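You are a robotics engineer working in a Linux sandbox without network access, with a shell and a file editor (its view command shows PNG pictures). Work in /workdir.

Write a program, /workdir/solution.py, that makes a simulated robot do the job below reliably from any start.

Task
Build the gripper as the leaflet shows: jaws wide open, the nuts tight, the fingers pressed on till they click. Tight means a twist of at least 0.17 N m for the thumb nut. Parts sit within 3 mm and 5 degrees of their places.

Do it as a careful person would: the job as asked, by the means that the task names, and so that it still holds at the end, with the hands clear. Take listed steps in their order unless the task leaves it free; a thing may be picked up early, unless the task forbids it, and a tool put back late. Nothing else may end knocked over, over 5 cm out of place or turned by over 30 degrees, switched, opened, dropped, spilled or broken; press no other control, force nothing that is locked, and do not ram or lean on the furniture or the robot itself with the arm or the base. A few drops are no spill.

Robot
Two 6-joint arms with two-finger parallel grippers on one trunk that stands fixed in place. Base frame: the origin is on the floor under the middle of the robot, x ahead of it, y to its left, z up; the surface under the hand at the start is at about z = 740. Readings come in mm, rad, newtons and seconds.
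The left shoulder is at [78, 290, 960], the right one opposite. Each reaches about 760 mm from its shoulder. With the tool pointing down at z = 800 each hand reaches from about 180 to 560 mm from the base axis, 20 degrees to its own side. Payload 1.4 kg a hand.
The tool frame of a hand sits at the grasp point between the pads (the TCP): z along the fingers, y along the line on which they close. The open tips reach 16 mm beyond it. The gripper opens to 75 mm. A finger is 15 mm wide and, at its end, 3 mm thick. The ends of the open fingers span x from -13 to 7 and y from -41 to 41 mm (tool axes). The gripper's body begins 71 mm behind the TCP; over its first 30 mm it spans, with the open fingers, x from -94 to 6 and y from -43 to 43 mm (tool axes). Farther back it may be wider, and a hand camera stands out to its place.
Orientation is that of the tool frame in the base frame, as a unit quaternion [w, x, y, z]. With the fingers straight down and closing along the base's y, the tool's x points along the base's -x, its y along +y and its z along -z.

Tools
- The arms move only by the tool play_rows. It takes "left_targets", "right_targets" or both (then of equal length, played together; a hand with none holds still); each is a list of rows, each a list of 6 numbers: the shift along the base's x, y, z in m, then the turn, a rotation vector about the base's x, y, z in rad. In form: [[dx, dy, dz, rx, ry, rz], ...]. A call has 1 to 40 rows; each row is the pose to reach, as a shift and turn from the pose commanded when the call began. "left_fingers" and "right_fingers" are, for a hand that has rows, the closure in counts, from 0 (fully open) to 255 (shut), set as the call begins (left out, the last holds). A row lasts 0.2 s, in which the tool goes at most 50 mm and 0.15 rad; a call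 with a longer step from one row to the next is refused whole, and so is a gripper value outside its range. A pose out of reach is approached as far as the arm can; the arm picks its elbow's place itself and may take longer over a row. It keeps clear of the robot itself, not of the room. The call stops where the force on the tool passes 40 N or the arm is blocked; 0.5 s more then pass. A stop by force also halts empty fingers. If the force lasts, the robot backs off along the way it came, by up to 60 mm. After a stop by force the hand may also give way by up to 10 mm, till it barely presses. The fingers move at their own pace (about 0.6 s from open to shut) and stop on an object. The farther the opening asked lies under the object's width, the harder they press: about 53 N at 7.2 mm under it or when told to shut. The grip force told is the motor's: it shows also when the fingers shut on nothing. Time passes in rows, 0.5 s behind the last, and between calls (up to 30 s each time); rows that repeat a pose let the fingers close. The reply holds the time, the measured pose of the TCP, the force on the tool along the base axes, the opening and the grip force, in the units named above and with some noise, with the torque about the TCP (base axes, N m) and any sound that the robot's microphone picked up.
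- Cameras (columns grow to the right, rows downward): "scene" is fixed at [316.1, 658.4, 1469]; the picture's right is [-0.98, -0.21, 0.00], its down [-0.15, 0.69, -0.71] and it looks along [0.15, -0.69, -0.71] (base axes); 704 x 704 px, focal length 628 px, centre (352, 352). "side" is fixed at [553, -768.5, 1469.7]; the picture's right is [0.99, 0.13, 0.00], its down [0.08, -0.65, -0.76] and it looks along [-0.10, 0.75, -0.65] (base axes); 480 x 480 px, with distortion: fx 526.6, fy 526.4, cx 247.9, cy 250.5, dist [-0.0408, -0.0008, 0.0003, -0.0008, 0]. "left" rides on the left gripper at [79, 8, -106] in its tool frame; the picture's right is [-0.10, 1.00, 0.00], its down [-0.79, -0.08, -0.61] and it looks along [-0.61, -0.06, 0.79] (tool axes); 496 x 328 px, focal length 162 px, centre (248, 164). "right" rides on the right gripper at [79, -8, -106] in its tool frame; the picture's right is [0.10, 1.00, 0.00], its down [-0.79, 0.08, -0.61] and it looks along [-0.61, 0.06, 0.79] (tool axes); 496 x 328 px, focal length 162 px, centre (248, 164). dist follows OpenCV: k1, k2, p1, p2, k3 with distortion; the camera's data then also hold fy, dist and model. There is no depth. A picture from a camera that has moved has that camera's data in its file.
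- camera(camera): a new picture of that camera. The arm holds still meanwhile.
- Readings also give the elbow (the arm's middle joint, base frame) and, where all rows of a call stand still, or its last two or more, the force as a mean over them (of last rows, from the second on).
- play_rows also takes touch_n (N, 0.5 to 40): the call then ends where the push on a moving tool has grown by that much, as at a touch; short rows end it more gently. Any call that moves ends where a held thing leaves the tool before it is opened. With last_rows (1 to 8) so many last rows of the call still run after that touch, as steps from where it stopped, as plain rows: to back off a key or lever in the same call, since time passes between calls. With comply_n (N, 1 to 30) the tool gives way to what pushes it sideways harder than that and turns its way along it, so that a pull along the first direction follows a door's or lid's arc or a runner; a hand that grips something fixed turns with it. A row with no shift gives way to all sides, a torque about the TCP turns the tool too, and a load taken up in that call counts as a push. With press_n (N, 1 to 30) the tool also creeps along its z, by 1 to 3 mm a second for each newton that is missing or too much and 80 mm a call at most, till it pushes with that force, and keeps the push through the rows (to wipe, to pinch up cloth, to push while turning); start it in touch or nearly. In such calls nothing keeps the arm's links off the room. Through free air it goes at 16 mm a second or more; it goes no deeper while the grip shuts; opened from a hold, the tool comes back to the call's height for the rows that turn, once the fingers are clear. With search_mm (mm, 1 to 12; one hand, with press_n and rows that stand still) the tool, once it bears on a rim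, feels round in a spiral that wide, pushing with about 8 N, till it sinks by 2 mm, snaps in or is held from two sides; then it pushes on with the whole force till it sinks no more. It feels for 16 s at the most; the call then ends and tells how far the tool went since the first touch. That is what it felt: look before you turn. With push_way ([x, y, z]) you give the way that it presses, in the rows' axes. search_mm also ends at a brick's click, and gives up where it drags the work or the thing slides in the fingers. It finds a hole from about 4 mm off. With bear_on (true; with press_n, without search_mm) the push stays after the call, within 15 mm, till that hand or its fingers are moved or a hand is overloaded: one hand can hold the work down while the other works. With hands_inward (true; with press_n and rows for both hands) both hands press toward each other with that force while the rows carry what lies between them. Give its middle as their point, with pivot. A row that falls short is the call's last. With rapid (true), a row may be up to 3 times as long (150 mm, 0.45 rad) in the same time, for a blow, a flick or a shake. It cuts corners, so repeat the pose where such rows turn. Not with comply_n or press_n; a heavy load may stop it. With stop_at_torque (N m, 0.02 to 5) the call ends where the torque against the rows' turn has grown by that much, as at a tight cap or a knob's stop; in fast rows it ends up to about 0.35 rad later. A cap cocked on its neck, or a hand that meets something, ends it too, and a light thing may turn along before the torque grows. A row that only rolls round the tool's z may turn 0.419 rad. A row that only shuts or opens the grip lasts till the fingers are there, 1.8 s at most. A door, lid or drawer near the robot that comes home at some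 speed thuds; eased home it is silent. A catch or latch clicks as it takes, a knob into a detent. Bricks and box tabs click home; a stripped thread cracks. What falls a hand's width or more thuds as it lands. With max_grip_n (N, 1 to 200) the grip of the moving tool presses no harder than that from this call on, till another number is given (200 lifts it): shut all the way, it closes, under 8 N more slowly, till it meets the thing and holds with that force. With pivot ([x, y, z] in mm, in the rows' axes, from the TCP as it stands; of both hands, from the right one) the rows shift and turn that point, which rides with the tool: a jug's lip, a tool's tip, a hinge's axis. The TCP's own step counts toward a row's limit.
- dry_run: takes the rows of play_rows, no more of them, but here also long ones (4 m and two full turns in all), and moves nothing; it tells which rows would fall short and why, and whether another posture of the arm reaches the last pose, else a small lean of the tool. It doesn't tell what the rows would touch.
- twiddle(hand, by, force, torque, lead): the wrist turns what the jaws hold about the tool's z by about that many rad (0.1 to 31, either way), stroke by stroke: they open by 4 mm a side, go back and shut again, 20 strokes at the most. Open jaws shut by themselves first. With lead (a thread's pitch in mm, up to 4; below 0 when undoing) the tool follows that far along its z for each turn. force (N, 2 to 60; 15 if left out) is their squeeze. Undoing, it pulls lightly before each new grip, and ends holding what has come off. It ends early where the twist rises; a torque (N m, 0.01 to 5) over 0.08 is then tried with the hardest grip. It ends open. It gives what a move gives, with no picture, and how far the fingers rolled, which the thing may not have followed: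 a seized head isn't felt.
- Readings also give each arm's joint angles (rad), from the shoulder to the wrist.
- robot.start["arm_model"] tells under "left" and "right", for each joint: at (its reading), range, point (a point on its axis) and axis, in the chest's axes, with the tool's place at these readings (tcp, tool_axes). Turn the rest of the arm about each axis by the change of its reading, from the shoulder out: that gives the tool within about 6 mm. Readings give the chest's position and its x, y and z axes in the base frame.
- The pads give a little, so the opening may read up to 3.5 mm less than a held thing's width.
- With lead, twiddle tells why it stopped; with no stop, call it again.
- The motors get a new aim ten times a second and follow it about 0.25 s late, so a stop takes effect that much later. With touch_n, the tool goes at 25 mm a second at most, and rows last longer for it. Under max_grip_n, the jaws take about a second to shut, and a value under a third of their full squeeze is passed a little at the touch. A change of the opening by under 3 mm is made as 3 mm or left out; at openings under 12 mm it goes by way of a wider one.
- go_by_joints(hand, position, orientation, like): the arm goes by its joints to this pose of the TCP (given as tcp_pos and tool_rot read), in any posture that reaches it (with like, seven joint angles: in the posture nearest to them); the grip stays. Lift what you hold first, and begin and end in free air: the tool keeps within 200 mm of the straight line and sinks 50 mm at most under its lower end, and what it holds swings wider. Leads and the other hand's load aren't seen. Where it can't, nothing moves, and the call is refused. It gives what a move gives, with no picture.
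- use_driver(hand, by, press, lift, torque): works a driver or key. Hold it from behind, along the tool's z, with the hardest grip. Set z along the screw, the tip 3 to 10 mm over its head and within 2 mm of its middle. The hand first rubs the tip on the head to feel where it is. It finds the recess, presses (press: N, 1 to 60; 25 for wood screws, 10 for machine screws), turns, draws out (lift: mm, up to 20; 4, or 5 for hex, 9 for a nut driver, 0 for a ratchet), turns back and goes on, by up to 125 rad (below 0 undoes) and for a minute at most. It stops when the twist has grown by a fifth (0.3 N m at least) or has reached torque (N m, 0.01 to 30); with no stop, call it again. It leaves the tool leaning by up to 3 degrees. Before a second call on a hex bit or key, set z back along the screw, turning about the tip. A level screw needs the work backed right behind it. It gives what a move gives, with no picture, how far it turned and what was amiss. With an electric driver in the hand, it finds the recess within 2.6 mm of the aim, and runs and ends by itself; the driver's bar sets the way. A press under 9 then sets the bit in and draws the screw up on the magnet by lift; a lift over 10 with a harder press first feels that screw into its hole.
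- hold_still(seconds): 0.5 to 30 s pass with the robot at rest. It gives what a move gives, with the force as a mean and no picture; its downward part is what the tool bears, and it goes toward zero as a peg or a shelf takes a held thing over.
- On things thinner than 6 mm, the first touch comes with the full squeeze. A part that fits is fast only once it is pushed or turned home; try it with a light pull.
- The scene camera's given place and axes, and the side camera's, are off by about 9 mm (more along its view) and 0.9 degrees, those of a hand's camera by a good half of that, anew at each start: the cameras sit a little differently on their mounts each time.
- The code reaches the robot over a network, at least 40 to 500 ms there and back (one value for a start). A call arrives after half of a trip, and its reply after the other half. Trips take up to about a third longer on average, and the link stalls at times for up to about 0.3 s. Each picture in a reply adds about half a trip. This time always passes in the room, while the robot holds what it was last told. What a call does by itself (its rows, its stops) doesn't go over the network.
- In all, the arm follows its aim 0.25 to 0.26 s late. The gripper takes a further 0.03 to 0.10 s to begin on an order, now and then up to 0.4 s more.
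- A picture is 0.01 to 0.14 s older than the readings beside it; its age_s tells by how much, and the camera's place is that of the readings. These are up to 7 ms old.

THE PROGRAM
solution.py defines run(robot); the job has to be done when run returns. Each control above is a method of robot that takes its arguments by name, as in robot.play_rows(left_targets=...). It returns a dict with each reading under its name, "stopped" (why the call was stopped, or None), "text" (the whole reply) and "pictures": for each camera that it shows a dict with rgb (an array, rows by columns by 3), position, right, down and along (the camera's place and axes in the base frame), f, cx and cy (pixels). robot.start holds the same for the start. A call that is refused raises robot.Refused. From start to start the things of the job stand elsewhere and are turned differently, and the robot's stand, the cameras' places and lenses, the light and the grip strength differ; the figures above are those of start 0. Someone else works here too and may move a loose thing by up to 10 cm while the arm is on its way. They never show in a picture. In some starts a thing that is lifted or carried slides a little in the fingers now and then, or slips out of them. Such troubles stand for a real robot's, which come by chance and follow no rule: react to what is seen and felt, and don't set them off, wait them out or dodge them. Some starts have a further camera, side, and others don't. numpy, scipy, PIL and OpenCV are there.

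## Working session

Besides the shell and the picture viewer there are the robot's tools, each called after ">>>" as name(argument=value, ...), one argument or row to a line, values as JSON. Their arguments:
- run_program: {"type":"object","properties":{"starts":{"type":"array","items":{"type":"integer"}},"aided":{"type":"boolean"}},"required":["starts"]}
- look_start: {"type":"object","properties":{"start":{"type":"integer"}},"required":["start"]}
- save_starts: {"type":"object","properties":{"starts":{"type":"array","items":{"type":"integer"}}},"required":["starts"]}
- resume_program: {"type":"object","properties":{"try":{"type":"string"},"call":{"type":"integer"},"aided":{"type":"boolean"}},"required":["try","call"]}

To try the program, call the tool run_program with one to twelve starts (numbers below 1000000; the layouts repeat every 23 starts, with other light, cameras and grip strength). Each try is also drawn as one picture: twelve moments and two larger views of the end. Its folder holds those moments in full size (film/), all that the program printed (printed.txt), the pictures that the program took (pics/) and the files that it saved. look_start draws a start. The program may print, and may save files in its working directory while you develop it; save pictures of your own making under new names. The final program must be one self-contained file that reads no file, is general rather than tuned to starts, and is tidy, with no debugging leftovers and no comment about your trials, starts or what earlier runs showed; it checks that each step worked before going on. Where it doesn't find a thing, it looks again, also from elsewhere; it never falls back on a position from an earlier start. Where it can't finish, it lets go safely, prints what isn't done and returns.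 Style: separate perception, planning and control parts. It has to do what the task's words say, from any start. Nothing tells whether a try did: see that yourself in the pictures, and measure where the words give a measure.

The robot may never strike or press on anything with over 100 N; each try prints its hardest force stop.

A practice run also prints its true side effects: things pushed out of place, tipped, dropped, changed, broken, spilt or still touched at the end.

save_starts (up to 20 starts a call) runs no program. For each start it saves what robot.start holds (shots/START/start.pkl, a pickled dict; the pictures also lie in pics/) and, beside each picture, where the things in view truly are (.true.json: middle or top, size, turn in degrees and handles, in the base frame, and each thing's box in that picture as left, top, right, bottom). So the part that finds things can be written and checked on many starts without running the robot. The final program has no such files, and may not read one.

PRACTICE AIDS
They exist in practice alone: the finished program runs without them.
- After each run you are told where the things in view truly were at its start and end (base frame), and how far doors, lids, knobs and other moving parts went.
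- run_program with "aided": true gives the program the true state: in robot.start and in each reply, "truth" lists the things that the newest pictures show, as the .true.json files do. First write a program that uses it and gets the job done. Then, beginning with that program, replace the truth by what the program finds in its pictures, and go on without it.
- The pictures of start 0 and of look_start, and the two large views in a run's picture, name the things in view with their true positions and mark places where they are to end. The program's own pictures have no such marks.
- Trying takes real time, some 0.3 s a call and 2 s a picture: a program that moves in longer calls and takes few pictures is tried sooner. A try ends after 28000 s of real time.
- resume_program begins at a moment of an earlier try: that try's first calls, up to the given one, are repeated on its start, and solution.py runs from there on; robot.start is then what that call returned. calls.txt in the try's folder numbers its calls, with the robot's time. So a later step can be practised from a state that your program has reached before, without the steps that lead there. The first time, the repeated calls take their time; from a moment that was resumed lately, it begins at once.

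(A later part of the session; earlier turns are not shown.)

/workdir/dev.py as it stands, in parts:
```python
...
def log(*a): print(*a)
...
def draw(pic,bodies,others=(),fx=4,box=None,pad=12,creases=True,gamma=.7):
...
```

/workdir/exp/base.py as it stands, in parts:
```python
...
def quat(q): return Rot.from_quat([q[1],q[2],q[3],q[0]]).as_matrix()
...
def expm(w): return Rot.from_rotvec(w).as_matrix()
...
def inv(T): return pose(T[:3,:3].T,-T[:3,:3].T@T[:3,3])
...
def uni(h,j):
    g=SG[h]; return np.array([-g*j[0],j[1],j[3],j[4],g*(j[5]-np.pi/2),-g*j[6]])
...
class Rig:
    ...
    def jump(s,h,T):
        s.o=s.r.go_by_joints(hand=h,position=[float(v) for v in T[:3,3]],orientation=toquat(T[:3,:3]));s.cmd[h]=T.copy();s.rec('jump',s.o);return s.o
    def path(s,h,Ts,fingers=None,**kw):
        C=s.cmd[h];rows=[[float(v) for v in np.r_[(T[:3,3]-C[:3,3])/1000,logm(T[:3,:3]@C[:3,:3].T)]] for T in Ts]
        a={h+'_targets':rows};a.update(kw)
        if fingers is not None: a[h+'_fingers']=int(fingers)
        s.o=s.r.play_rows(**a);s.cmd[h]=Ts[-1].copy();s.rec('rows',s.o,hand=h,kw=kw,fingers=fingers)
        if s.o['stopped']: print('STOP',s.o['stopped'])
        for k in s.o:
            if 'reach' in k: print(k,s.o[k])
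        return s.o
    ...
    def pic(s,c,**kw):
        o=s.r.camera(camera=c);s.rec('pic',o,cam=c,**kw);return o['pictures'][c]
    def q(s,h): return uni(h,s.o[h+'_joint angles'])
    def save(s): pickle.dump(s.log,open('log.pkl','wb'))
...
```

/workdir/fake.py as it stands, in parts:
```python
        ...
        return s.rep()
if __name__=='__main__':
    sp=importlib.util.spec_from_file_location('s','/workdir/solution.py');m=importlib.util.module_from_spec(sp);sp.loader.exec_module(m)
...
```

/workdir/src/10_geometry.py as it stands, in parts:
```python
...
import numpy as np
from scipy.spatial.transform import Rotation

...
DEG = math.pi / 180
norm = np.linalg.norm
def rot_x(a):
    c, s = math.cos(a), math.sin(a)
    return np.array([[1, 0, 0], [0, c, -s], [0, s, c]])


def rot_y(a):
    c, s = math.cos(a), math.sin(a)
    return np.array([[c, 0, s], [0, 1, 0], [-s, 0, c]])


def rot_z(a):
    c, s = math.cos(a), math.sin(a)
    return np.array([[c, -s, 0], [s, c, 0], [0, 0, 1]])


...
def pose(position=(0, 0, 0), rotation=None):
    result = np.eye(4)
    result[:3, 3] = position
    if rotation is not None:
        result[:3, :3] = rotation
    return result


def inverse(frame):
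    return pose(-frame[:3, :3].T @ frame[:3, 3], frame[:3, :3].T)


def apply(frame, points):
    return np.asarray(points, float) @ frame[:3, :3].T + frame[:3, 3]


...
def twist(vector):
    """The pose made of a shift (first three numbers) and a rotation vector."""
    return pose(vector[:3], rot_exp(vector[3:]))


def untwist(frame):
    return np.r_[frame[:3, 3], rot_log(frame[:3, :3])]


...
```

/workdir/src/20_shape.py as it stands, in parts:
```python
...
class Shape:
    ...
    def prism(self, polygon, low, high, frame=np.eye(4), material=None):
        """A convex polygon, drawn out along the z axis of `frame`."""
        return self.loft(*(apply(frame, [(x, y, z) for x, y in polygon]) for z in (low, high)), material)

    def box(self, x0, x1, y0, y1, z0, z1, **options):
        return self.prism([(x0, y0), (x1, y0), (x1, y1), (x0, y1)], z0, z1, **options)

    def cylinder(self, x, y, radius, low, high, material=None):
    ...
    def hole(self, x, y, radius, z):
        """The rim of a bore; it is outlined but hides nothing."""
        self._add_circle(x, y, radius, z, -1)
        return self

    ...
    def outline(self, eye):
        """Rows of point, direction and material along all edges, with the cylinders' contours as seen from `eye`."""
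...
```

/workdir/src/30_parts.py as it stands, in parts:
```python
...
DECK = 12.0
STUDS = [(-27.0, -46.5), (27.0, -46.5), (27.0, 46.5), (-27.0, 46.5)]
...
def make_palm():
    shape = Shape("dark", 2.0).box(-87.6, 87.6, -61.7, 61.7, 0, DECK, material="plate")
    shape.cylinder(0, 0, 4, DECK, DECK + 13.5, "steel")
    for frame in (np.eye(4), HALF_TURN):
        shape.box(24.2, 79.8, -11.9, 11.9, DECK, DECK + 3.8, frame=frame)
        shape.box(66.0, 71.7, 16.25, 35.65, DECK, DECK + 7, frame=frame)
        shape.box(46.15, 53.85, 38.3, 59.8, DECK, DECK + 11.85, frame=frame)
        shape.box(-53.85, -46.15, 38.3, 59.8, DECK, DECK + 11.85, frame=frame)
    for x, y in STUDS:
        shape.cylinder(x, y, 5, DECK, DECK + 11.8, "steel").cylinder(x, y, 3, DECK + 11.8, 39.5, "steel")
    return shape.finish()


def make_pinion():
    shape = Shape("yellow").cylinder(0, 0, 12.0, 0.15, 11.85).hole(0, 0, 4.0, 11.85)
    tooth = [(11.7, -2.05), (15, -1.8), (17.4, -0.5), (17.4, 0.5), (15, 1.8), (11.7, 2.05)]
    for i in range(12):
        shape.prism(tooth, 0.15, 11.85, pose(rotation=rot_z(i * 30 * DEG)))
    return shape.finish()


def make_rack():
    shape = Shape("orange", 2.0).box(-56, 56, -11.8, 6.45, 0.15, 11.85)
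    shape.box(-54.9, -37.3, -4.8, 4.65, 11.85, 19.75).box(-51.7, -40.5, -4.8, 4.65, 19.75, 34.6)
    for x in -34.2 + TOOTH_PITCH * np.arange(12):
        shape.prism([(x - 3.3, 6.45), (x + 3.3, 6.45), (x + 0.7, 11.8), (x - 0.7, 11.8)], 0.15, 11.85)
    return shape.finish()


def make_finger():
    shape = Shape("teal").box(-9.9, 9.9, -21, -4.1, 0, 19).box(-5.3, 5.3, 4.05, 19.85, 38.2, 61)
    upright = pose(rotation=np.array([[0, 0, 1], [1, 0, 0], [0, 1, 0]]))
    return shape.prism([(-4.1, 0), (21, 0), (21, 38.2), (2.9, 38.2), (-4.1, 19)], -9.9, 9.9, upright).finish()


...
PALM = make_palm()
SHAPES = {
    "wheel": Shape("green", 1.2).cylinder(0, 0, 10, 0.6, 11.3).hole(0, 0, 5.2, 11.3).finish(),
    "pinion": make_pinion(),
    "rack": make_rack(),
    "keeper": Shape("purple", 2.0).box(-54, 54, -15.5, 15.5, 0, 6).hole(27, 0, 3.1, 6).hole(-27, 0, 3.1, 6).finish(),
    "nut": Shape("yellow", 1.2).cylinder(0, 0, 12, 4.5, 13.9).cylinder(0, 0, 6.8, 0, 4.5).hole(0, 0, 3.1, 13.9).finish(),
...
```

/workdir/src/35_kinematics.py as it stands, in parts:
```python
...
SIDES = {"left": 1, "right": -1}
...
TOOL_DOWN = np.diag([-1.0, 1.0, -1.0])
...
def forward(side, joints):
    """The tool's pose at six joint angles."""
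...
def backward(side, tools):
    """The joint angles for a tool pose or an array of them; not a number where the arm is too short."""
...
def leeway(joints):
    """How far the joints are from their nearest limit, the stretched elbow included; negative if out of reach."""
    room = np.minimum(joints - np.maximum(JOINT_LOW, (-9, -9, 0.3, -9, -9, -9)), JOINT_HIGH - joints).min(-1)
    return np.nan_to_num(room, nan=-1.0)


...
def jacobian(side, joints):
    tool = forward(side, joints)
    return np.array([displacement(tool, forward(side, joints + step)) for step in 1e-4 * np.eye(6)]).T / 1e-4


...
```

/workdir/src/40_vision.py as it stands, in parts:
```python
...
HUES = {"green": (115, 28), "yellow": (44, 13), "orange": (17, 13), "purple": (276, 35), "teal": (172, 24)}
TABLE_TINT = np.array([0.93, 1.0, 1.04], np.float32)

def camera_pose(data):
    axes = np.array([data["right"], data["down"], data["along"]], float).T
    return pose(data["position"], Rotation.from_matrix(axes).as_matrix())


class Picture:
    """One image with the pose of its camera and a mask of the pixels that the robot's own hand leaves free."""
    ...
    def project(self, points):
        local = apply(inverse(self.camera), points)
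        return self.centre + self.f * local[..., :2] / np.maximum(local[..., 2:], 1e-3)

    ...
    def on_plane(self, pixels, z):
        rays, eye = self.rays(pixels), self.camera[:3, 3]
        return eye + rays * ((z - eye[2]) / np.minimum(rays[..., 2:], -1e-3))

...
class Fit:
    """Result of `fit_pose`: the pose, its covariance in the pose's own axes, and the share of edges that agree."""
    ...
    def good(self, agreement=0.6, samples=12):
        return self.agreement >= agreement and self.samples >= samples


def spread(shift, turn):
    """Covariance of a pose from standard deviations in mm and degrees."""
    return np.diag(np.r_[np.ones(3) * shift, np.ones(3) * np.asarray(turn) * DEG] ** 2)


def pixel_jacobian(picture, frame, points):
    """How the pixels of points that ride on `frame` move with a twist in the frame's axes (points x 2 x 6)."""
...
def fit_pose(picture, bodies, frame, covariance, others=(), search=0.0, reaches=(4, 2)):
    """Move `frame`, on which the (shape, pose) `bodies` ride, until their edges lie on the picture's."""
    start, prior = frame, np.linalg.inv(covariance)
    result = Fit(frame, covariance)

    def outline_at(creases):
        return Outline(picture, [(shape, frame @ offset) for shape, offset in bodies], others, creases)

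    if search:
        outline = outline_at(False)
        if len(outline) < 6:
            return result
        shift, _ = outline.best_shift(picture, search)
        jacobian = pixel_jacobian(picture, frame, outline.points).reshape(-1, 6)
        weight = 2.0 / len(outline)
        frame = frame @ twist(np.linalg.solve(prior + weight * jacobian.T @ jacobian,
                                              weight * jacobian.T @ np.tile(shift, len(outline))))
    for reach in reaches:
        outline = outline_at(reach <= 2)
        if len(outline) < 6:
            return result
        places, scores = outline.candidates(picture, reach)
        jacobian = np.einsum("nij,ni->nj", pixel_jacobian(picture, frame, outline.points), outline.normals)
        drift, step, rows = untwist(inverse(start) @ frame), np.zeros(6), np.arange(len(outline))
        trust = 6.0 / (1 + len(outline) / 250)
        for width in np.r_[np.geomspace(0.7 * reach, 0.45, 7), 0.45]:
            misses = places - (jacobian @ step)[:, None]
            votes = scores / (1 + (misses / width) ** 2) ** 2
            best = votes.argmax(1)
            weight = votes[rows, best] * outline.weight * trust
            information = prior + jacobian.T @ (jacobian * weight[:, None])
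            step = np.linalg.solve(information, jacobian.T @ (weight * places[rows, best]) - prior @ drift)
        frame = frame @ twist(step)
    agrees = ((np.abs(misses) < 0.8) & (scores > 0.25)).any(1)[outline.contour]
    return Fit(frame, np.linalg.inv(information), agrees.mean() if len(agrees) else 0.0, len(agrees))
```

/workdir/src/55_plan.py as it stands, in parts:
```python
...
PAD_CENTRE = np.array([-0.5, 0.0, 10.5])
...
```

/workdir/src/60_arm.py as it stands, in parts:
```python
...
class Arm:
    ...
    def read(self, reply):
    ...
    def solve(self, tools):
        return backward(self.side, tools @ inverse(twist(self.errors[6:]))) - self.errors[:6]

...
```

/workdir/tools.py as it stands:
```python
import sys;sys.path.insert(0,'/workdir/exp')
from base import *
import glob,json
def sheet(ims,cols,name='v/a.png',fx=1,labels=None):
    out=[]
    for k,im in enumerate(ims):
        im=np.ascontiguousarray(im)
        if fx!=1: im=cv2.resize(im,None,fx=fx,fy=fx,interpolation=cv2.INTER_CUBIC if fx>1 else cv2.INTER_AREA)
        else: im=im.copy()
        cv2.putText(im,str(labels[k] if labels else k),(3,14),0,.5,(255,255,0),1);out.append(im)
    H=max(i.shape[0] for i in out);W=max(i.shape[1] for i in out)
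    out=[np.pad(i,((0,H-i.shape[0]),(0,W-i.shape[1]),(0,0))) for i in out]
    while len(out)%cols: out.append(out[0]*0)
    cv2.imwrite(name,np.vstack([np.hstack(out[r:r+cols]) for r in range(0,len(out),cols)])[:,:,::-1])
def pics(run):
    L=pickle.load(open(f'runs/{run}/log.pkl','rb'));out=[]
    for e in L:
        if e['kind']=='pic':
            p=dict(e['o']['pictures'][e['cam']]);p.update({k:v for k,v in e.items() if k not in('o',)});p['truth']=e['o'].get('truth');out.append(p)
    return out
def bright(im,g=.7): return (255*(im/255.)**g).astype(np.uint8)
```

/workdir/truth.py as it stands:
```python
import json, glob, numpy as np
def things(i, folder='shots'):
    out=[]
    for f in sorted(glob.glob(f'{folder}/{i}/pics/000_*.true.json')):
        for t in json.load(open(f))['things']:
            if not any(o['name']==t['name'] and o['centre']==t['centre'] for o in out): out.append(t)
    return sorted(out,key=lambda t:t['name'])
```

>>> run_program(
  starts=[3],
  aided=true,
)

```text
start 3: the program ran to its end; ended at 218 s after 84 calls; force stops 0; side effects: none; picture: runs/009_start3/film.png
truly, at the start (base frame, mm): gripper palm middle [346.0, 68.0, 760.0], turned 115.0 degrees; pinion middle [686.0, -38.0, 746.0], turned 114.0 degrees; toothed rack middle [620.0, 256.0, 757.0], turned 32.0 degrees; finger pad middle [468.0, 259.0, 753.0], turned 78.0 degrees; keeper strip middle [506.0, -174.0, 752.0], turned -102.0 degrees; toothed rack middle [386.0, 435.0, 757.0], turned -172.0 degrees; finger pad middle [579.0, 27.0, 753.0], turned -158.0 degrees; keeper strip middle [566.0, -187.0, 752.0], turned -102.0 degrees; guide wheel middle [364.0, -98.0, 746.0], turned -42.0 degrees; guide wheel middle [483.0, -6.0, 746.0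], turned 60.0 degrees; guide wheel middle [672.0, -197.0, 746.0], turned -150.0 degrees; guide wheel middle [537.0, -56.0, 746.0], turned -101.0 degrees; gripper finger middle [539.0, 130.0, 750.0], turned 27.0 degrees; gripper finger middle [681.0, 36.0, 750.0], turned -164.0 degrees; thumb nut middle [628.0, -380.0, 747.0], turned 79.0 degrees; thumb nut middle [255.0, -152.0, 747.0], turned 79.0 degrees
truly, at the end (base frame, mm): gripper palm middle [346.0, 68.0, 760.0], turned 115.0 degrees; pinion middle [686.0, -38.0, 746.0], turned 114.0 degrees; toothed rack middle [620.0, 256.0, 757.0], turned 32.0 degrees; finger pad middle [468.0, 259.0, 753.0], turned 78.0 degrees; keeper strip middle [506.0, -174.0, 752.0], turned -102.0 degrees; toothed rack middle [386.0, 435.0, 757.0], turned -172.0 degrees; finger pad middle [579.0, 27.0, 753.0], turned -158.0 degrees; keeper strip middle [566.0, -187.0, 752.0], turned -102.0 degrees; guide wheel middle [316.0, 24.0, 758.0], turned 10.0 degrees; guide wheel middle [293.0, 73.0, 758.0], turned -124.0 degrees; guide wheel middle [377.0, 112.0, 758.0], turned -96.0 degrees; guide wheel middle [400.0, 63.0, 758.0], turned -72.0 degrees; gripper finger middle [539.0, 130.0, 750.0], turned 27.0 degrees; gripper finger middle [681.0, 36.0, 750.0], turned -164.0 degrees; thumb nut middle [628.0, -380.0, 747.0], turned 79.0 degrees; thumb nut middle [255.0, -152.0, 747.0], turned 79.0 degrees
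.27 -0.42  0.07] [-0.86 -1.42  3.88]
 104 == wheel right 0.34 tilt 0.0
 113 hover [-0.85  0.19 -2.3   0.15  0.17  0.03] [-0.05 -0.65 11.09 -9.15  3.7  -0.51]
 113 part wheel 0.96 80 [-5.21 -1.94 -4.39 -0.08  0.02  0.  ]
 117 landed [0.38 0.2  0.98] [-0.5 -0.5  2. ]
 118 closed 18.5 20 [-0.56 -1.64  2.05]
 128 hover [-0.18  0.98 -0.14 -0.02  0.02 -0.23] [ 1.    4.71 -8.2   4.01  0.13  5.07]
 128 palm right 0.91 403 [ 0.8   0.18  0.61 -0.07 -0.46  0.2 ]
 128 load 1.0 26 [-0.8   0.43  1.64 -0.02  0.88  0.  ]
 132 peck [ 0.62  0.12  8.97 -0.18 -0.03 -0.05] [-1.  -0.4  3. ]
 132 palm right 0.94 395 [ 1.15  0.24  0.32  0.22 -0.44  0.18]
 132 load 0.68 25 [ 0.01  0.03 -0.28  0.1  -2.51 -0.  ]
 132 seen [ 0.06  0.06  9.34 -0.54 -2.42 -0.04]
 137 peck [ 2.06 -0.18  5.71 -0.26 -0.17 -0.03] [0.8 0.1 1.2]
 139 seated [ 2.06 -0.31 -2.88 -0.28 -0.19 -0.05] [-0.19  0.01  4.7 ]
 142 == wheel right 1.07 tilt 5.0
 150 hover [-1.02 -0.85 -7.34 -0.25  0.52 -0.  ] [-0.59 14.11  0.58 -4.63 -0.8  -0.54]
 150 part wheel 0.85 80 [-6.35 -2.47 -4.91 -0.06 -0.05  0.  ]
 154 landed [0.81 0.6  2.2 ] [-0.4 -0.2  0.9]
 158 landed [2.31 0.19 4.44] [ 0.5 -0.2  1. ]
 161 landed [-0.86 -1.25  0.66] [-1.1 -0.8  2.7]
 163 closed 18.5 20 [-1.46 -1.82  1.79]
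 168 hover [ 0.8   0.19  1.71  0.11 -0.32  0.08] [-0.06 -4.73  1.6  -2.2  -2.13 -1.41]
 168 palm right 0.91 486 [ 1.26  0.58 -0.74  0.24  0.    0.14]
 168 load 0.9 30 [ 0.04 -0.63  1.34 -0.12 -1.57 -0.02]
 173 peck [-0.32 -0.11  8.   -0.34  0.05 -0.07] [0.9 0.2 2.9]
 175 seated [-0.94 -0.23  0.5  -0.56 -0.02 -0.14] [-0.05 -0.79  4.92]
 178 == wheel right 4.95 tilt 35.0
 184 hover [-2.1   0.32 -3.44 -0.07  0.55 -0.  ] [ 1.09  3.41  3.25  2.97 -0.46  1.1 ]
 184 part wheel 1.0 78 [-6.34 -5.84 -7.18  0.04 -0.06 -0.  ]
 188 landed [ 0.55 -0.06  5.25] [-0.3 -0.4  1. ]
 191 landed [-0.08  0.24  3.97] [-0.3 -0.1  0.5]
 194 landed [0.86 0.62 4.77] [0.2 0.6 0.7]
 196 closed 18.5 20 [1.18 0.81 6.15]
 203 hover [0.81 0.78 2.18 0.17 0.05 0.02] [-1.19 -1.37 -6.56  6.18  2.95  0.12]
 203 palm right 0.82 469 [ 0.48 -0.04 -0.45  0.1  -0.46 -0.01]
 203 load 0.93 46 [-0.61  0.53  0.55  0.15  0.64 -0.21]
 207 peck [ 1.91 -1.78  9.62 -0.31 -0.08 -0.02] [ 0.1 -0.1  3. ]
 207 palm right 0.76 502 [ 0.38  0.45 -0.25 -0.04 -0.3   0.05]
 207 load 0.8 45 [ 0.51  0.36 -0.9   0.08 -0.05 -0.12]
 207 seen [ 1.48 -1.66  9.89 -0.3  -0.09 -0.05]
 212 peck [ 2.1  -1.41  6.68 -0.21  0.09 -0.01] [0.4 1.1 0.9]
 214 seated [ 2.06 -2.15 -1.4  -0.31  0.13  0.06] [-0.83 -1.5   4.12]
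```

```bash
cd /workdir; head -62 runs/009_start3/printed.txt | cut -c1-150
```

```text
   5 mount 0.87
  11 mount 0.76
  16 palm left 0.98 521 [-0.04  0.05 -0.01  0.16  0.07 -0.01]
  21 palm left 0.98 508 [-0.41  0.16  0.22  0.36  0.1  -0.06]
  28 palm left 0.99 450 [-0.29  0.74 -0.2   0.47  0.42 -0.38]
  32 palm left 0.99 419 [-0.25  0.41  0.03  0.21 -0.06 -0.08]
  34 palm left 0.98 422 [-0.49  0.3  -0.06  0.09  0.   -0.1 ]
  37 palm left 0.98 420 [-0.45 -0.48  0.25  0.04  0.05  0.03]
  43 [  0.19  -3.26  10.74  -0.43  43.82 -35.33   0.4   -2.31  -0.25   0.11  -0.04  -0.45] [345.88  70.51   1.99]
  48 palm right 0.92 467 [0.02 0.01 0.05 0.07 0.05 0.01]
  52 palm right 0.95 449 [ 0.25  0.14 -0.02 -0.35 -0.03  0.14]
  58 palm right 0.97 494 [ 0.98  0.04  1.41 -0.41 -0.49 -0.04]
  63 palm right 0.93 425 [ 0.4  -0.65  0.92 -0.2   0.    0.1 ]
  66 palm right 0.96 400 [ 1.07  0.27  0.2   0.08 -0.1  -0.05]
  70 palm right 0.97 422 [-0.01 -0.08 -1.01 -0.15  0.05  0.  ]
  76 [-24.97   1.42  13.47  25.87  24.78  30.39   0.45   1.86   0.97   0.41  -0.21   0.35] [343.53  69.07   2.  ]
  76 == wheel right 0.03 tilt 0.0
  84 hover [ 0.38  1.55  0.44  0.2  -0.41 -0.05] [ 3.   -4.    3.4  -7.36 -1.08  3.91]
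  84 part wheel 0.95 80 [-8.75  0.87 -4.69  0.05 -0.14  0.  ]
  87 landed [-0.38  0.77  1.04] [ 0.4 -0.7  4.3]
  89 closed 18.5 20 [-0.55  1.56  1.84]
  95 hover [ 1.6   1.55 -0.02  0.28 -0.21 -0.19] [-1.13  2.65 -5.85 -2.96 -0.19  2.13]
  95 palm right 0.97 287 [ 1.15  1.82  0.13  0.31 -0.51  0.42]
  95 load 1.0 26 [-1.51  0.86  1.98  0.04 -1.14 -0.  ]
  99 peck [ 2.24 -1.34  5.43 -0.25 -0.28  0.08] [-0.1  0.1  0.7]
 101 seated [ 2.19 -0.98 -4.23 -0.27 -0.42  0.07] [-0.86 -1.42  3.88]
 104 == wheel right 0.34 tilt 0.0
 113 hover [-0.85  0.19 -2.3   0.15  0.17  0.03] [-0.05 -0.65 11.09 -9.15  3.7  -0.51]
 113 part wheel 0.96 80 [-5.21 -1.94 -4.39 -0.08  0.02  0.  ]
 117 landed [0.38 0.2  0.98] [-0.5 -0.5  2. ]
 118 closed 18.5 20 [-0.56 -1.64  2.05]
 128 hover [-0.18  0.98 -0.14 -0.02  0.02 -0.23] [ 1.    4.71 -8.2   4.01  0.13  5.07]
 128 palm right 0.91 403 [ 0.8   0.18  0.61 -0.07 -0.46  0.2 ]
 128 load 1.0 26 [-0.8   0.43  1.64 -0.02  0.88  0.  ]
 132 peck [ 0.62  0.12  8.97 -0.18 -0.03 -0.05] [-1.  -0.4  3. ]
 132 palm right 0.94 395 [ 1.15  0.24  0.32  0.22 -0.44  0.18]
 132 load 0.68 25 [ 0.01  0.03 -0.28  0.1  -2.51 -0.  ]
 132 seen [ 0.06  0.06  9.34 -0.54 -2.42 -0.04]
 137 peck [ 2.06 -0.18  5.71 -0.26 -0.17 -0.03] [0.8 0.1 1.2]
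 139 seated [ 2.06 -0.31 -2.88 -0.28 -0.19 -0.05] [-0.19  0.01  4.7 ]
 142 == wheel right 1.07 tilt 5.0
 150 hover [-1.02 -0.85 -7.34 -0.25  0.52 -0.  ] [-0.59 14.11  0.58 -4.63 -0.8  -0.54]
 150 part wheel 0.85 80 [-6.35 -2.47 -4.91 -0.06 -0.05  0.  ]
 154 landed [0.81 0.6  2.2 ] [-0.4 -0.2  0.9]
 158 landed [2.31 0.19 4.44] [ 0.5 -0.2  1. ]
 161 landed [-0.86 -1.25  0.66] [-1.1 -0.8  2.7]
 163 closed 18.5 20 [-1.46 -1.82  1.79]
 168 hover [ 0.8   0.19  1.71  0.11 -0.32  0.08] [-0.06 -4.73  1.6  -2.2  -2.13 -1.41]
 168 palm right 0.91 486 [ 1.26  0.58 -0.74  0.24  0.    0.14]
 168 load 0.9 30 [ 0.04 -0.63  1.34 -0.12 -1.57 -0.02]
 173 peck [-0.32 -0.11  8.   -0.34  0.05 -0.07] [0.9 0.2 2.9]
 175 seated [-0.94 -0.23  0.5  -0.56 -0.02 -0.14] [-0.05 -0.79  4.92]
 178 == wheel right 4.95 tilt 35.0
 184 hover [-2.1   0.32 -3.44 -0.07  0.55 -0.  ] [ 1.09  3.41  3.25  2.97 -0.46  1.1 ]
 184 part wheel 1.0 78 [-6.34 -5.84 -7.18  0.04 -0.06 -0.  ]
 188 landed [ 0.55 -0.06  5.25] [-0.3 -0.4  1. ]
 191 landed [-0.08  0.24  3.97] [-0.3 -0.1  0.5]
 194 landed [0.86 0.62 4.77] [0.2 0.6 0.7]
 196 closed 18.5 20 [1.18 0.81 6.15]
 203 hover [0.81 0.78 2.18 0.17 0.05 0.02] [-1.19 -1.37 -6.56  6.18  2.95  0.12]
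 203 palm right 0.82 469 [ 0.48 -0.04 -0.45  0.1  -0.46 -0.01]
 203 load 0.93 46 [-0.61  0.53  0.55  0.15  0.64 -0.21]
```

View /workdir/runs/009_start3/film.png

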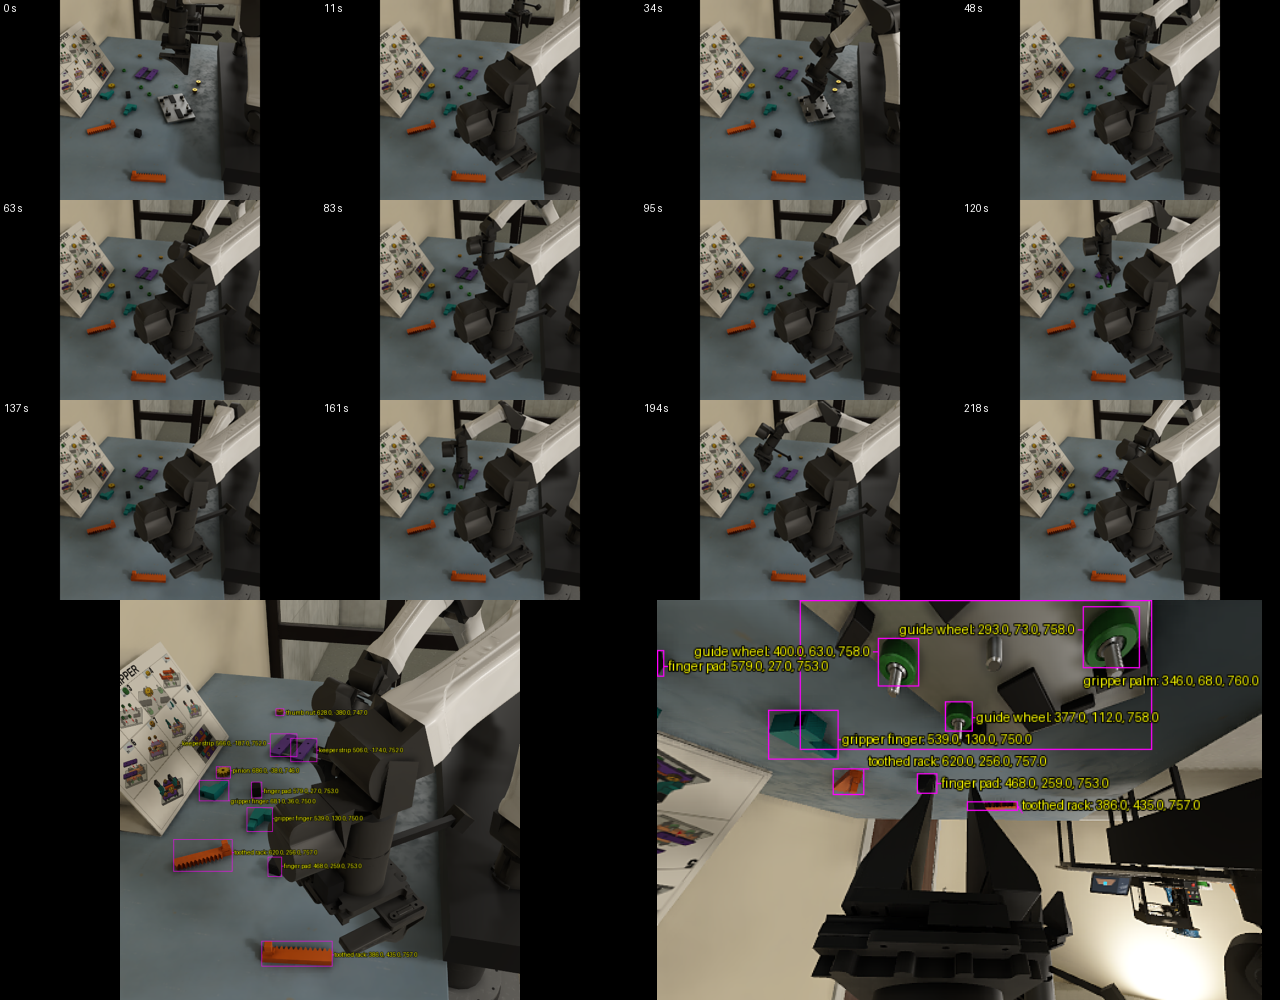

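```bash
cd /workdir; cat >> dev.py <<'E'
def shots(run):
    D=pickle.load(open(f'runs/{run}/log.pkl','rb'));out=[]
    for s in D['shots']:
        p=Picture(s,s['camera']);p.free=np.unpackbits(s['free'])[:p.free.size].reshape(p.free.shape);s['pic']=p;out.append(s)
    return out
def calls(run): return pickle.load(open(f'runs/{run}/log.pkl','rb'))['log']
SH_=dict(SHAPES,palm=PALM)
E
python3 - <<'E'
from dev import *
S=shots('009_start3');ims=[]
for s in S:
    if s['tag']=='part': ims.append(draw(s['pic'],[(SH_[k],f) for k,f in s['bodies']],fx=390,pad=5))
for s in S:
    if s['tag']=='both' and len(ims)<8: ims.append(draw(s['pic'],[(SH_[k],f) for k,f in s['bodies'][1:]],fx=390,pad=8))
sheet(ims,4)
s=[s for s in S if s['tag']=='both'][3];P=s['bodies'][0][1]
sheet([draw(s['pic'],[(PALM,P)]+[(SHAPES['wheel'],P@pose((x,y,12))) for x,y in STUDS],fx=4,box=(60,0,450,200))],1,'v/b.png')
E
head -20 runs/009_start3/calls.txt | cut -c1-150; ls runs/009_start3/
```

```text
1 1.1 s go_by_joints
2 5.2 s play_rows
3 5.6 s camera
4 7.3 s go_by_joints
5 11.3 s play_rows
6 11.7 s camera
7 16.5 s play_rows
8 17.1 s camera
9 21.0 s play_rows
10 21.5 s camera
11 27.5 s play_rows
12 28.1 s camera
13 31.5 s play_rows
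14 32.0 s camera
15 34.4 s play_rows
16 34.9 s camera
17 37.3 s play_rows
18 37.8 s camera
19 42.6 s play_rows
20 47.5 s play_rows
calls.txt
film
film.png
log.pkl
pics
printed.txt
solution.py
```

View /workdir/v/a.png

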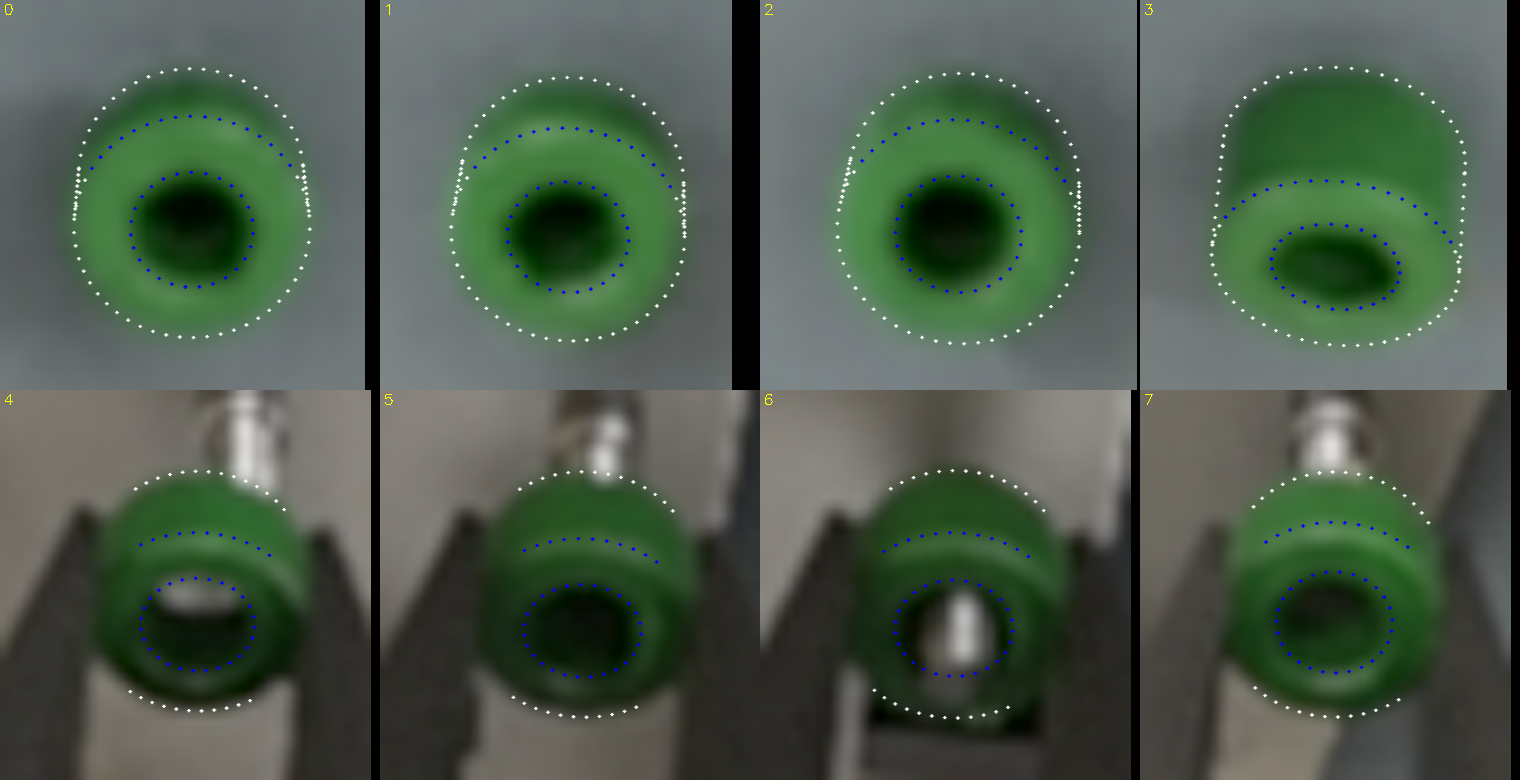

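View /workdir/v/b.png

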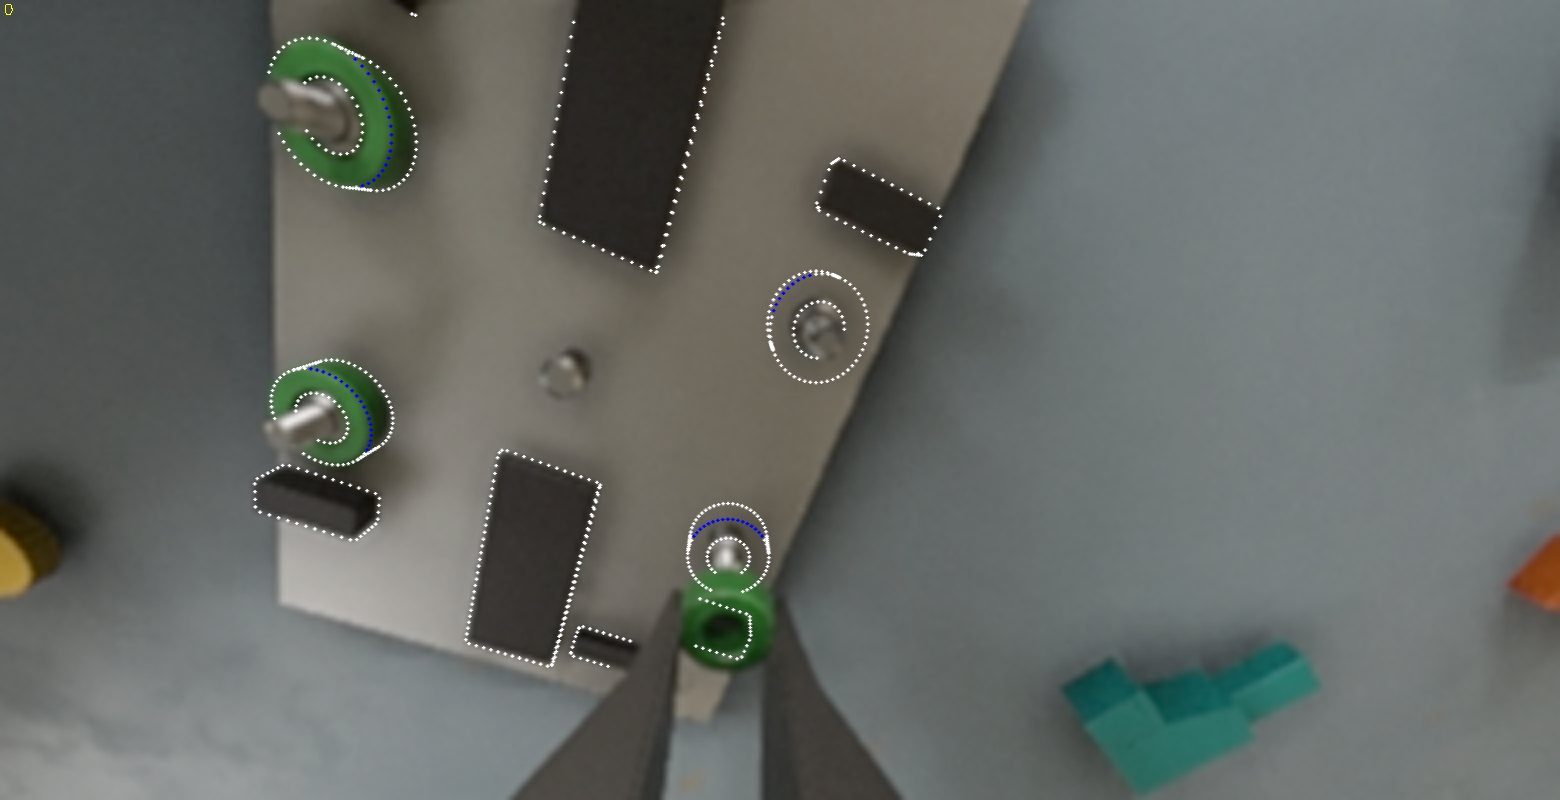

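```bash
cd /workdir; python3 - <<'E'
s=open('src/30_parts.py').read()
for a,b in [("box(-87.6, 87.6, -61.7, 61.7,","box(-88, 88, -62, 62,"),("box(24.2, 79.8, -11.9, 11.9, DECK, DECK + 3.8","box(24, 80, -12, 12, DECK, DECK + 4"),
("box(66.0, 71.7, 16.25, 35.65, DECK, DECK + 7,","box(65.85, 71.85, 16.1, 35.8, DECK, DECK + 7.1,"),
("box(46.15, 53.85, 38.3, 59.8, DECK, DECK + 11.85","box(46, 54, 38.1, 60, DECK, DECK + 12"),("box(-53.85, -46.15, 38.3, 59.8, DECK, DECK + 11.85","box(-54, -46, 38.1, 60, DECK, DECK + 12"),
("DECK + 11.8, \"steel\").cylinder(x, y, 3, DECK + 11.8, 39.5","DECK + 12, \"steel\").cylinder(x, y, 3, DECK + 12, 39.7"),
("cylinder(0, 0, 12.0, 0.15, 11.85).hole(0, 0, 4.0, 11.85)","cylinder(0, 0, 12, 0, 12).hole(0, 0, 4.1, 12)"),
("(11.7, -2.05), (15, -1.8), (17.4, -0.5), (17.4, 0.5), (15, 1.8), (11.7, 2.05)","(11.7, -2.1), (15, -1.9), (17.5, -0.6), (17.5, 0.6), (15, 1.9), (11.7, 2.1)"),
("shape.prism(tooth, 0.15, 11.85","shape.prism(tooth, 0, 12"),("box(-56, 56, -11.8, 6.45, 0.15, 11.85)","box(-56, 56, -12, 6.5, 0, 12)"),
("box(-54.9, -37.3, -4.8, 4.65, 11.85, 19.75).box(-51.7, -40.5, -4.8, 4.65, 19.75, 34.6)","box(-55, -37, -4.8, 4.8, 12, 20).box(-51.8, -40.2, -4.8, 4.8, 20, 34.8)"),
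("(x - 3.3, 6.45), (x + 3.3, 6.45), (x + 0.7, 11.8), (x - 0.7, 11.8)], 0.15, 11.85","(x - 3.3, 6.5), (x + 3.3, 6.5), (x + 0.8, 12), (x - 0.8, 12)], 0, 12"),
("box(-9.9, 9.9, -21, -4.1, 0, 19).box(-5.3, 5.3, 4.05, 19.85, 38.2, 61)","box(-10, 10, -21, -4.1, 0, 19).box(-5.4, 5.4, 4, 20, 38.2, 61)"),("], -9.9, 9.9, upright","], -10, 10, upright")]:
    assert a in s,a
    s=s.replace(a,b)
open('src/30_parts.py','w').write(s)
s=open('src/40_vision.py').read()
old=s[s.index('        jacobian = np.einsum("nij,ni->nj"'):s.index('    agrees = ((np.abs')]
new='''        jacobian = np.c_[np.einsum("nij,ni->nj", pixel_jacobian(picture, frame, outline.points), outline.normals), outline.contour]
        drift, step, rows = np.r_[untwist(inverse(start) @ frame), -EDGE_BIAS], np.zeros(7), np.arange(len(outline))
        trust = 4.0 / (1 + len(outline) / 350)
        for width in np.r_[np.geomspace(0.7 * reach, 0.45, 7), 0.45]:
            misses = places - (jacobian @ step)[:, None]
            votes = scores / (1 + (misses / width) ** 2) ** 2
            best = votes.argmax(1)
            weight = votes[rows, best] * outline.weight * trust
            information = prior + jacobian.T @ (jacobian * weight[:, None])
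            step = np.linalg.solve(information, jacobian.T @ (weight * places[rows, best]) - prior @ drift)
        frame = frame @ twist(step[:6])
'''
s=s.replace(old,new)
s=s.replace("start, prior = frame, np.linalg.inv(covariance)","start, prior = frame, np.linalg.inv(block_diag(covariance, EDGE_DOUBT ** 2))")
s=s.replace("np.linalg.solve(prior + weight * jacobian.T @ jacobian,","np.linalg.solve(prior[:6, :6] + weight * jacobian.T @ jacobian,")
s=s.replace("return Fit(frame, np.linalg.inv(information), agrees","BIAS[0] = step[6]\n    return Fit(frame, np.linalg.inv(information)[:6, :6], agrees")
s=s.replace("TABLE_TINT =","# Blur makes things look smaller than they are, by about so many pixels all round.\nEDGE_BIAS, EDGE_DOUBT = -0.2, 0.2\nBIAS = [0]\nTABLE_TINT =")
open('src/40_vision.py','w').write(s)
s=open('src/10_geometry.py').read()
s=s.replace("from scipy.spatial","from scipy.linalg import block_diag\nfrom scipy.spatial");open('src/10_geometry.py','w').write(s)
E
cat > t20.py <<'E'
from dev import *
S=shots('009_start3');I=np.eye(4)
for s in S:
    if s['tag']=='both':
        P=s['bodies'][0][1];pic=s['pic'];held=[(SH_[k],f) for k,f in s['bodies'][1:]]
        W=[(SHAPES['wheel'],P@pose((x,y,12))) for x,y in STUDS]
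        f=fit_pose(pic,[(PALM,I)],P,spread(3,1),held+W,reaches=(3,2,2));print('palm',round(BIAS[0],2),round(f.agreement,2),untwist(inverse(P)@f.pose)*[1,1,1,57,57,57],np.sqrt(np.diag(f.covariance))*[1,1,1,57,57,57])
        for x,y in STUDS:
            w=f.pose@pose((x,y,12));g=fit_pose(pic,[(SHAPES['wheel'],I)],w,spread((1,1,.01),.01),held+[(PALM,f.pose)],reaches=(3,2,2))
            if g.good(.7,30): print('    wheel',x,y,round(BIAS[0],2),untwist(inverse(w)@g.pose)[:2])
    if s['tag']=='part':
        k,f=s['bodies'][0];pic=s['pic'];m=apply(f,(0,0,6));p=pic.on_plane(pic.project(m),746);w=pose(p-(0,0,6))
        g=fit_pose(pic,[(SHAPES[k],I)],w,spread((5,5,.01),.01),reaches=(3,2,2));print('part',round(BIAS[0],2),g.pose[:3,3])
E
python3 t20.py
cat > t21.py <<'E'
from dev import *
import base
def replay(run):
    L=calls(run);cmd={};out=[]
    for e in L:
        kw,o=e['kw'],e['o']
        if e['name']=='go_by_joints': cmd[kw['hand']]=base.pose(base.quat(kw['orientation']),kw['position'])
        if e['name']=='play_rows':
            for h in SIDES:
                if h+'_targets' in kw:
                    C=cmd[h];Ts=[base.pose(base.expm(r[3:])@C[:3,:3],C[:3,3]+1000*np.array(r[:3])) for r in kw[h+'_targets']];cmd[h]=Ts[-1]
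                    out.append(dict(h=h,Q=backward(SIDES[h],np.array(Ts)),q=base.uni(h,o[h+'_joint angles']),o=o,n=e['n'],kw=kw))
    return out
if __name__=='__main__':
  for e in replay(sys.argv[1]):
    Q=e['Q']
    if len(Q)>6 and e['h']=='right':
        T=forward(-1,e['q'])
        print(e['n'],'r %.0f z %.0f'%(norm(T[:2,3]-(60,-300)),T[2,3]),'rate',((Q[-2]-Q[-3])*1000).round().astype(int),'lead',((Q[-1]-e['q'])*1000).round().astype(int))
E
python3 t21.py 009_start3
```

```text
part -0.45 [353.739 -98.468 740.   ]
palm -0.37 0.96 [-0.214  0.372  0.664 -0.082  0.005  0.006] [0.166 0.252 0.368 0.297 0.234 0.11 ]
part -0.46 [476.583  -6.015 740.   ]
palm -0.32 0.94 [-0.031  0.295  0.565  0.518  0.034 -0.013] [0.082 0.181 0.35  0.357 0.171 0.052]
    wheel -27.0 46.5 -0.37 [ 0.167 -0.314]
palm -0.37 0.98 [-0.056  0.229  0.333  0.219 -0.009  0.034] [0.07  0.135 0.234 0.228 0.136 0.046]
    wheel -27.0 46.5 -0.17 [ 0.219 -0.077]
part -0.49 [530.659 -56.221 740.   ]
palm -0.29 0.96 [ 0.142 -0.059  0.6    0.216 -0.598 -0.   ] [0.126 0.108 0.355 0.342 0.3   0.064]
    wheel 27.0 46.5 -0.15 [ 0.251 -0.578]
    wheel -27.0 46.5 -0.24 [0.301 0.151]
part -0.79 [ 657.444 -204.997  740.   ]
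palm -0.42 0.9 [-0.333  0.223  0.397 -0.163  0.181 -0.097] [0.082 0.096 0.136 0.168 0.118 0.081]
    wheel -27.0 -46.5 -0.41 [0.002 0.589]
    wheel 27.0 46.5 -0.36 [-0.219 -0.456]
palm -0.41 0.84 [-0.277  0.165  0.21  -0.029  0.131 -0.098] [0.052 0.091 0.094 0.167 0.1   0.065]
    wheel -27.0 -46.5 -0.27 [0.112 0.644]
    wheel 27.0 46.5 -0.41 [-0.262 -0.324]
5 r 264 z 928 rate [-88   3  18 -21  -1 -34] lead [ -4  14  11  -7  -1 -12]
20 r 460 z 872 rate [ 91  36 -41  -4   1   1] lead [ -5  24 -13 -14   1  -6]
22 r 475 z 847 rate [-11   0  10 -11   1  71] lead [-3 -3  7 -9  9 10]
24 r 472 z 847 rate [ 12  -2   3  -2  -3 -89] lead [  3 -27   7  -4 -12 -20]
26 r 469 z 827 rate [ -9 -14  35 -47   1  72] lead [ -7 -25   6 -16  13  13]
28 r 473 z 828 rate [ 19   3  -1  -1 -53  41] lead [  4  20 -11  -9 -19  12]
30 r 477 z 823 rate [-27  12 -26  33  45  34] lead [ -3  23 -22  16  16  12]
32 r 271 z 937 rate [-84 -30  17  32  -2 -34] lead [ -1  -7  -1  13  -7 -11]
33 r 378 z 811 rate [0 0 0 0 0 0] lead [  3  25   7  -5 -10   8]
35 r 370 z 757 rate [  0  11   3 -13   0   0] lead [  4  26   8 -12 -12   7]
38 r 426 z 804 rate [0 0 0 0 0 0] lead [  8  19  14  -9 -10   9]
40 r 424 z 781 rate [  0   9   5 -14   0   0] lead [  3  20  15  -9 -13  10]
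44 r 522 z 809 rate [0 0 0 0 0 0] lead [  6  22  -1  -2 -14  11]
46 r 518 z 757 rate [  0   8   4 -12   0   0] lead [  5  17  19 -18  -9   9]
49 r 452 z 805 rate [0 0 0 0 0 0] lead [  4  17  16 -12 -12   6]
51 r 451 z 786 rate [  0   9   5 -14   0   0] lead [  4  29  11 -17 -10   7]
53 r 453 z 783 rate [  0   9   5 -14   0   0] lead [  2  23  11  -9 -11   5]
57 r 542 z 805 rate [0 0 0 0 0 0] lead [  6   7  10  -5 -11  10]
59 r 538 z 759 rate [  0   8   3 -11   0   0] lead [  4  20  15 -14 -12  10]
60 r 540 z 762 rate [  0   8   3 -11   0   0] lead [  6  25  15 -10 -10  10]
61 r 536 z 758 rate [  0   8   3 -11   0   0] lead [  6  23   6 -12 -10  10]
64 r 502 z 806 rate [0 0 0 0 0 0] lead [ 5 23  8 -6 -9 11]
66 r 502 z 782 rate [  0   8   5 -13   0   0] lead [ 5 33 -1 -5 -9  9]
70 r 621 z 815 rate [0 0 0 0 0 0] lead [  5  15   6 -11 -10   9]
72 r 618 z 767 rate [  0   9   2 -10   0   0] lead [  5  28  11 -17  -9   8]
73 r 617 z 766 rate [  0   9   2 -10   0   0] lead [  5  28   7 -15 -10  10]
74 r 618 z 767 rate [  0   9   2 -10   0   0] lead [  5  25  16 -20 -12   6]
77 r 524 z 817 rate [0 0 0 0 0 0] lead [  6  21  15 -15 -14   9]
79 r 525 z 794 rate [  0  11   3 -14   0   0] lead [  3  25  20 -19  -9   8]
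81 r 525 z 790 rate [  0  11   3 -14   0   0] lead [  1  18  20 -16  -7   8]
```

```bash
cd /workdir; sed -i 's/^EDGE_BIAS, EDGE_DOUBT = -0.2, 0.2/EDGE_BIAS, EDGE_DOUBT = -0.33, 0.15/' src/40_vision.py; sed -i 's/46\.5)/46.25)/g' src/30_parts.py; grep -n "^STUDS" src/30_parts.py; cat > t22.py <<'E'
from dev import *
from truth import things
# least inclination of the closing axis needed to reach each keeper / rack / finger
def need(c,yaw,axes,z):
    for inc in range(0,46,3):
      for side in(1,-1):
        Ts=[]
        for off,ax in axes:
          p=np.r_[c[:2]+rot_z(yaw)[:2,:2]@off,z]
          for a in(0,np.pi):
            for s in(1,-1):
              for pitch in range(-40,46,5):
                R=rot_z(yaw+ax+a)@rot_x(s*inc*DEG)@TOOL_DOWN@rot_y(pitch*DEG);Ts.append(pose(p-R@PAD_CENTRE,R))
        Ts=np.array(Ts);ok=leeway(backward(side,Ts))>.05;U=Ts.copy();U[:,2,3]+=40;ok&=leeway(backward(side,U))>.05
        if ok.any(): return inc
    return 99
for i in range(23):
    T=things(i);K=[t for t in T if t['name']=='keeper strip'];R=[t for t in T if t['name']=='toothed rack'];P=[t for t in T if t['name']=='gripper palm'][0]
    print(i,'keepers',[(int(t['centre'][0]),int(t['centre'][1]),int(t['yaw']),need(np.array(t['centre']),t['yaw']*DEG,[((0,0),0)],753)) for t in K],'racks',[need(np.array(t['centre']),t['yaw']*DEG,[((-46,0),0),((-46,0),np.pi/2),((0,0),0),((40,0),0)],755) for t in R])
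E
python3 t22.py; python3 - <<'E'
from dev import *
ims=[]
for r in('005_start5','005_start12'):
  for p in pics(r):
    for t in p['truth'] or []:
        if t['name']=='keeper strip' and p['cam']=='right':
            x0,y0,x1,y1=t['box']
            if x1-x0>70 and y1<175 and y0>5: ims.append(cv2.resize(bright(p['rgb'][:180,max(0,x0-60):max(0,x0-60)+240],.55),None,fx=3,fy=3,interpolation=cv2.INTER_CUBIC));break
print(len(ims));sheet(ims[:4],2)
E
```

```text
6:STUDS = [(-27.0, -46.25), (27.0, -46.25), (27.0, 46.25), (-27.0, 46.25)]
0 keepers [(519, -195, -92, 0), (581, -197, -92, 0)] racks [0, 0]
1 keepers [(582, -226, -98, 0), (643, -235, -98, 9)] racks [0, 0]
2 keepers [(614, -184, -100, 0), (675, -195, -100, 15)] racks [0, 0]
3 keepers [(506, -174, -102, 0), (566, -187, -102, 0)] racks [0, 0]
4 keepers [(564, -131, -92, 0), (626, -133, -92, 9)] racks [0, 0]
5 keepers [(469, -320, -105, 0), (529, -336, -105, 0)] racks [0, 0]
6 keepers [(534, -291, -97, 0), (596, -299, -97, 3)] racks [0, 0]
7 keepers [(516, -318, -85, 0), (578, -313, -85, 0)] racks [0, 0]
8 keepers [(533, -244, -98, 0), (594, -253, -98, 0)] racks [0, 0]
9 keepers [(530, -202, -91, 0), (592, -203, -91, 0)] racks [0, 0]
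10 keepers [(474, -137, -67, 0), (531, -112, -67, 0)] racks [0, 0]
11 keepers [(544, -151, -109, 0), (603, -171, -109, 0)] racks [0, 0]
12 keepers [(569, -94, -89, 0), (631, -94, -89, 12)] racks [0, 0]
13 keepers [(539, -208, -79, 0), (599, -196, -79, 6)] racks [0, 0]
14 keepers [(601, -193, -87, 6), (663, -190, -87, 18)] racks [0, 0]
15 keepers [(544, -368, -71, 0), (602, -348, -71, 0)] racks [0, 0]
16 keepers [(569, -128, -100, 0), (630, -139, -100, 0)] racks [0, 0]
17 keepers [(519, -115, -87, 0), (581, -112, -87, 0)] racks [0, 0]
18 keepers [(465, -189, -86, 0), (527, -185, -86, 0)] racks [0, 0]
19 keepers [(497, -278, -63, 0), (552, -249, -63, 0)] racks [0, 0]
20 keepers [(452, -299, -94, 0), (514, -304, -94, 0)] racks [0, 0]
21 keepers [(541, -315, -85, 0), (603, -310, -85, 3)] racks [0, 0]
22 keepers [(499, -211, -113, 0), (555, -235, -113, 0)] racks [0, 0]Traceback (most recent call last):
  File "<stdin>", line 7, in <module>
KeyError: 'box'
```

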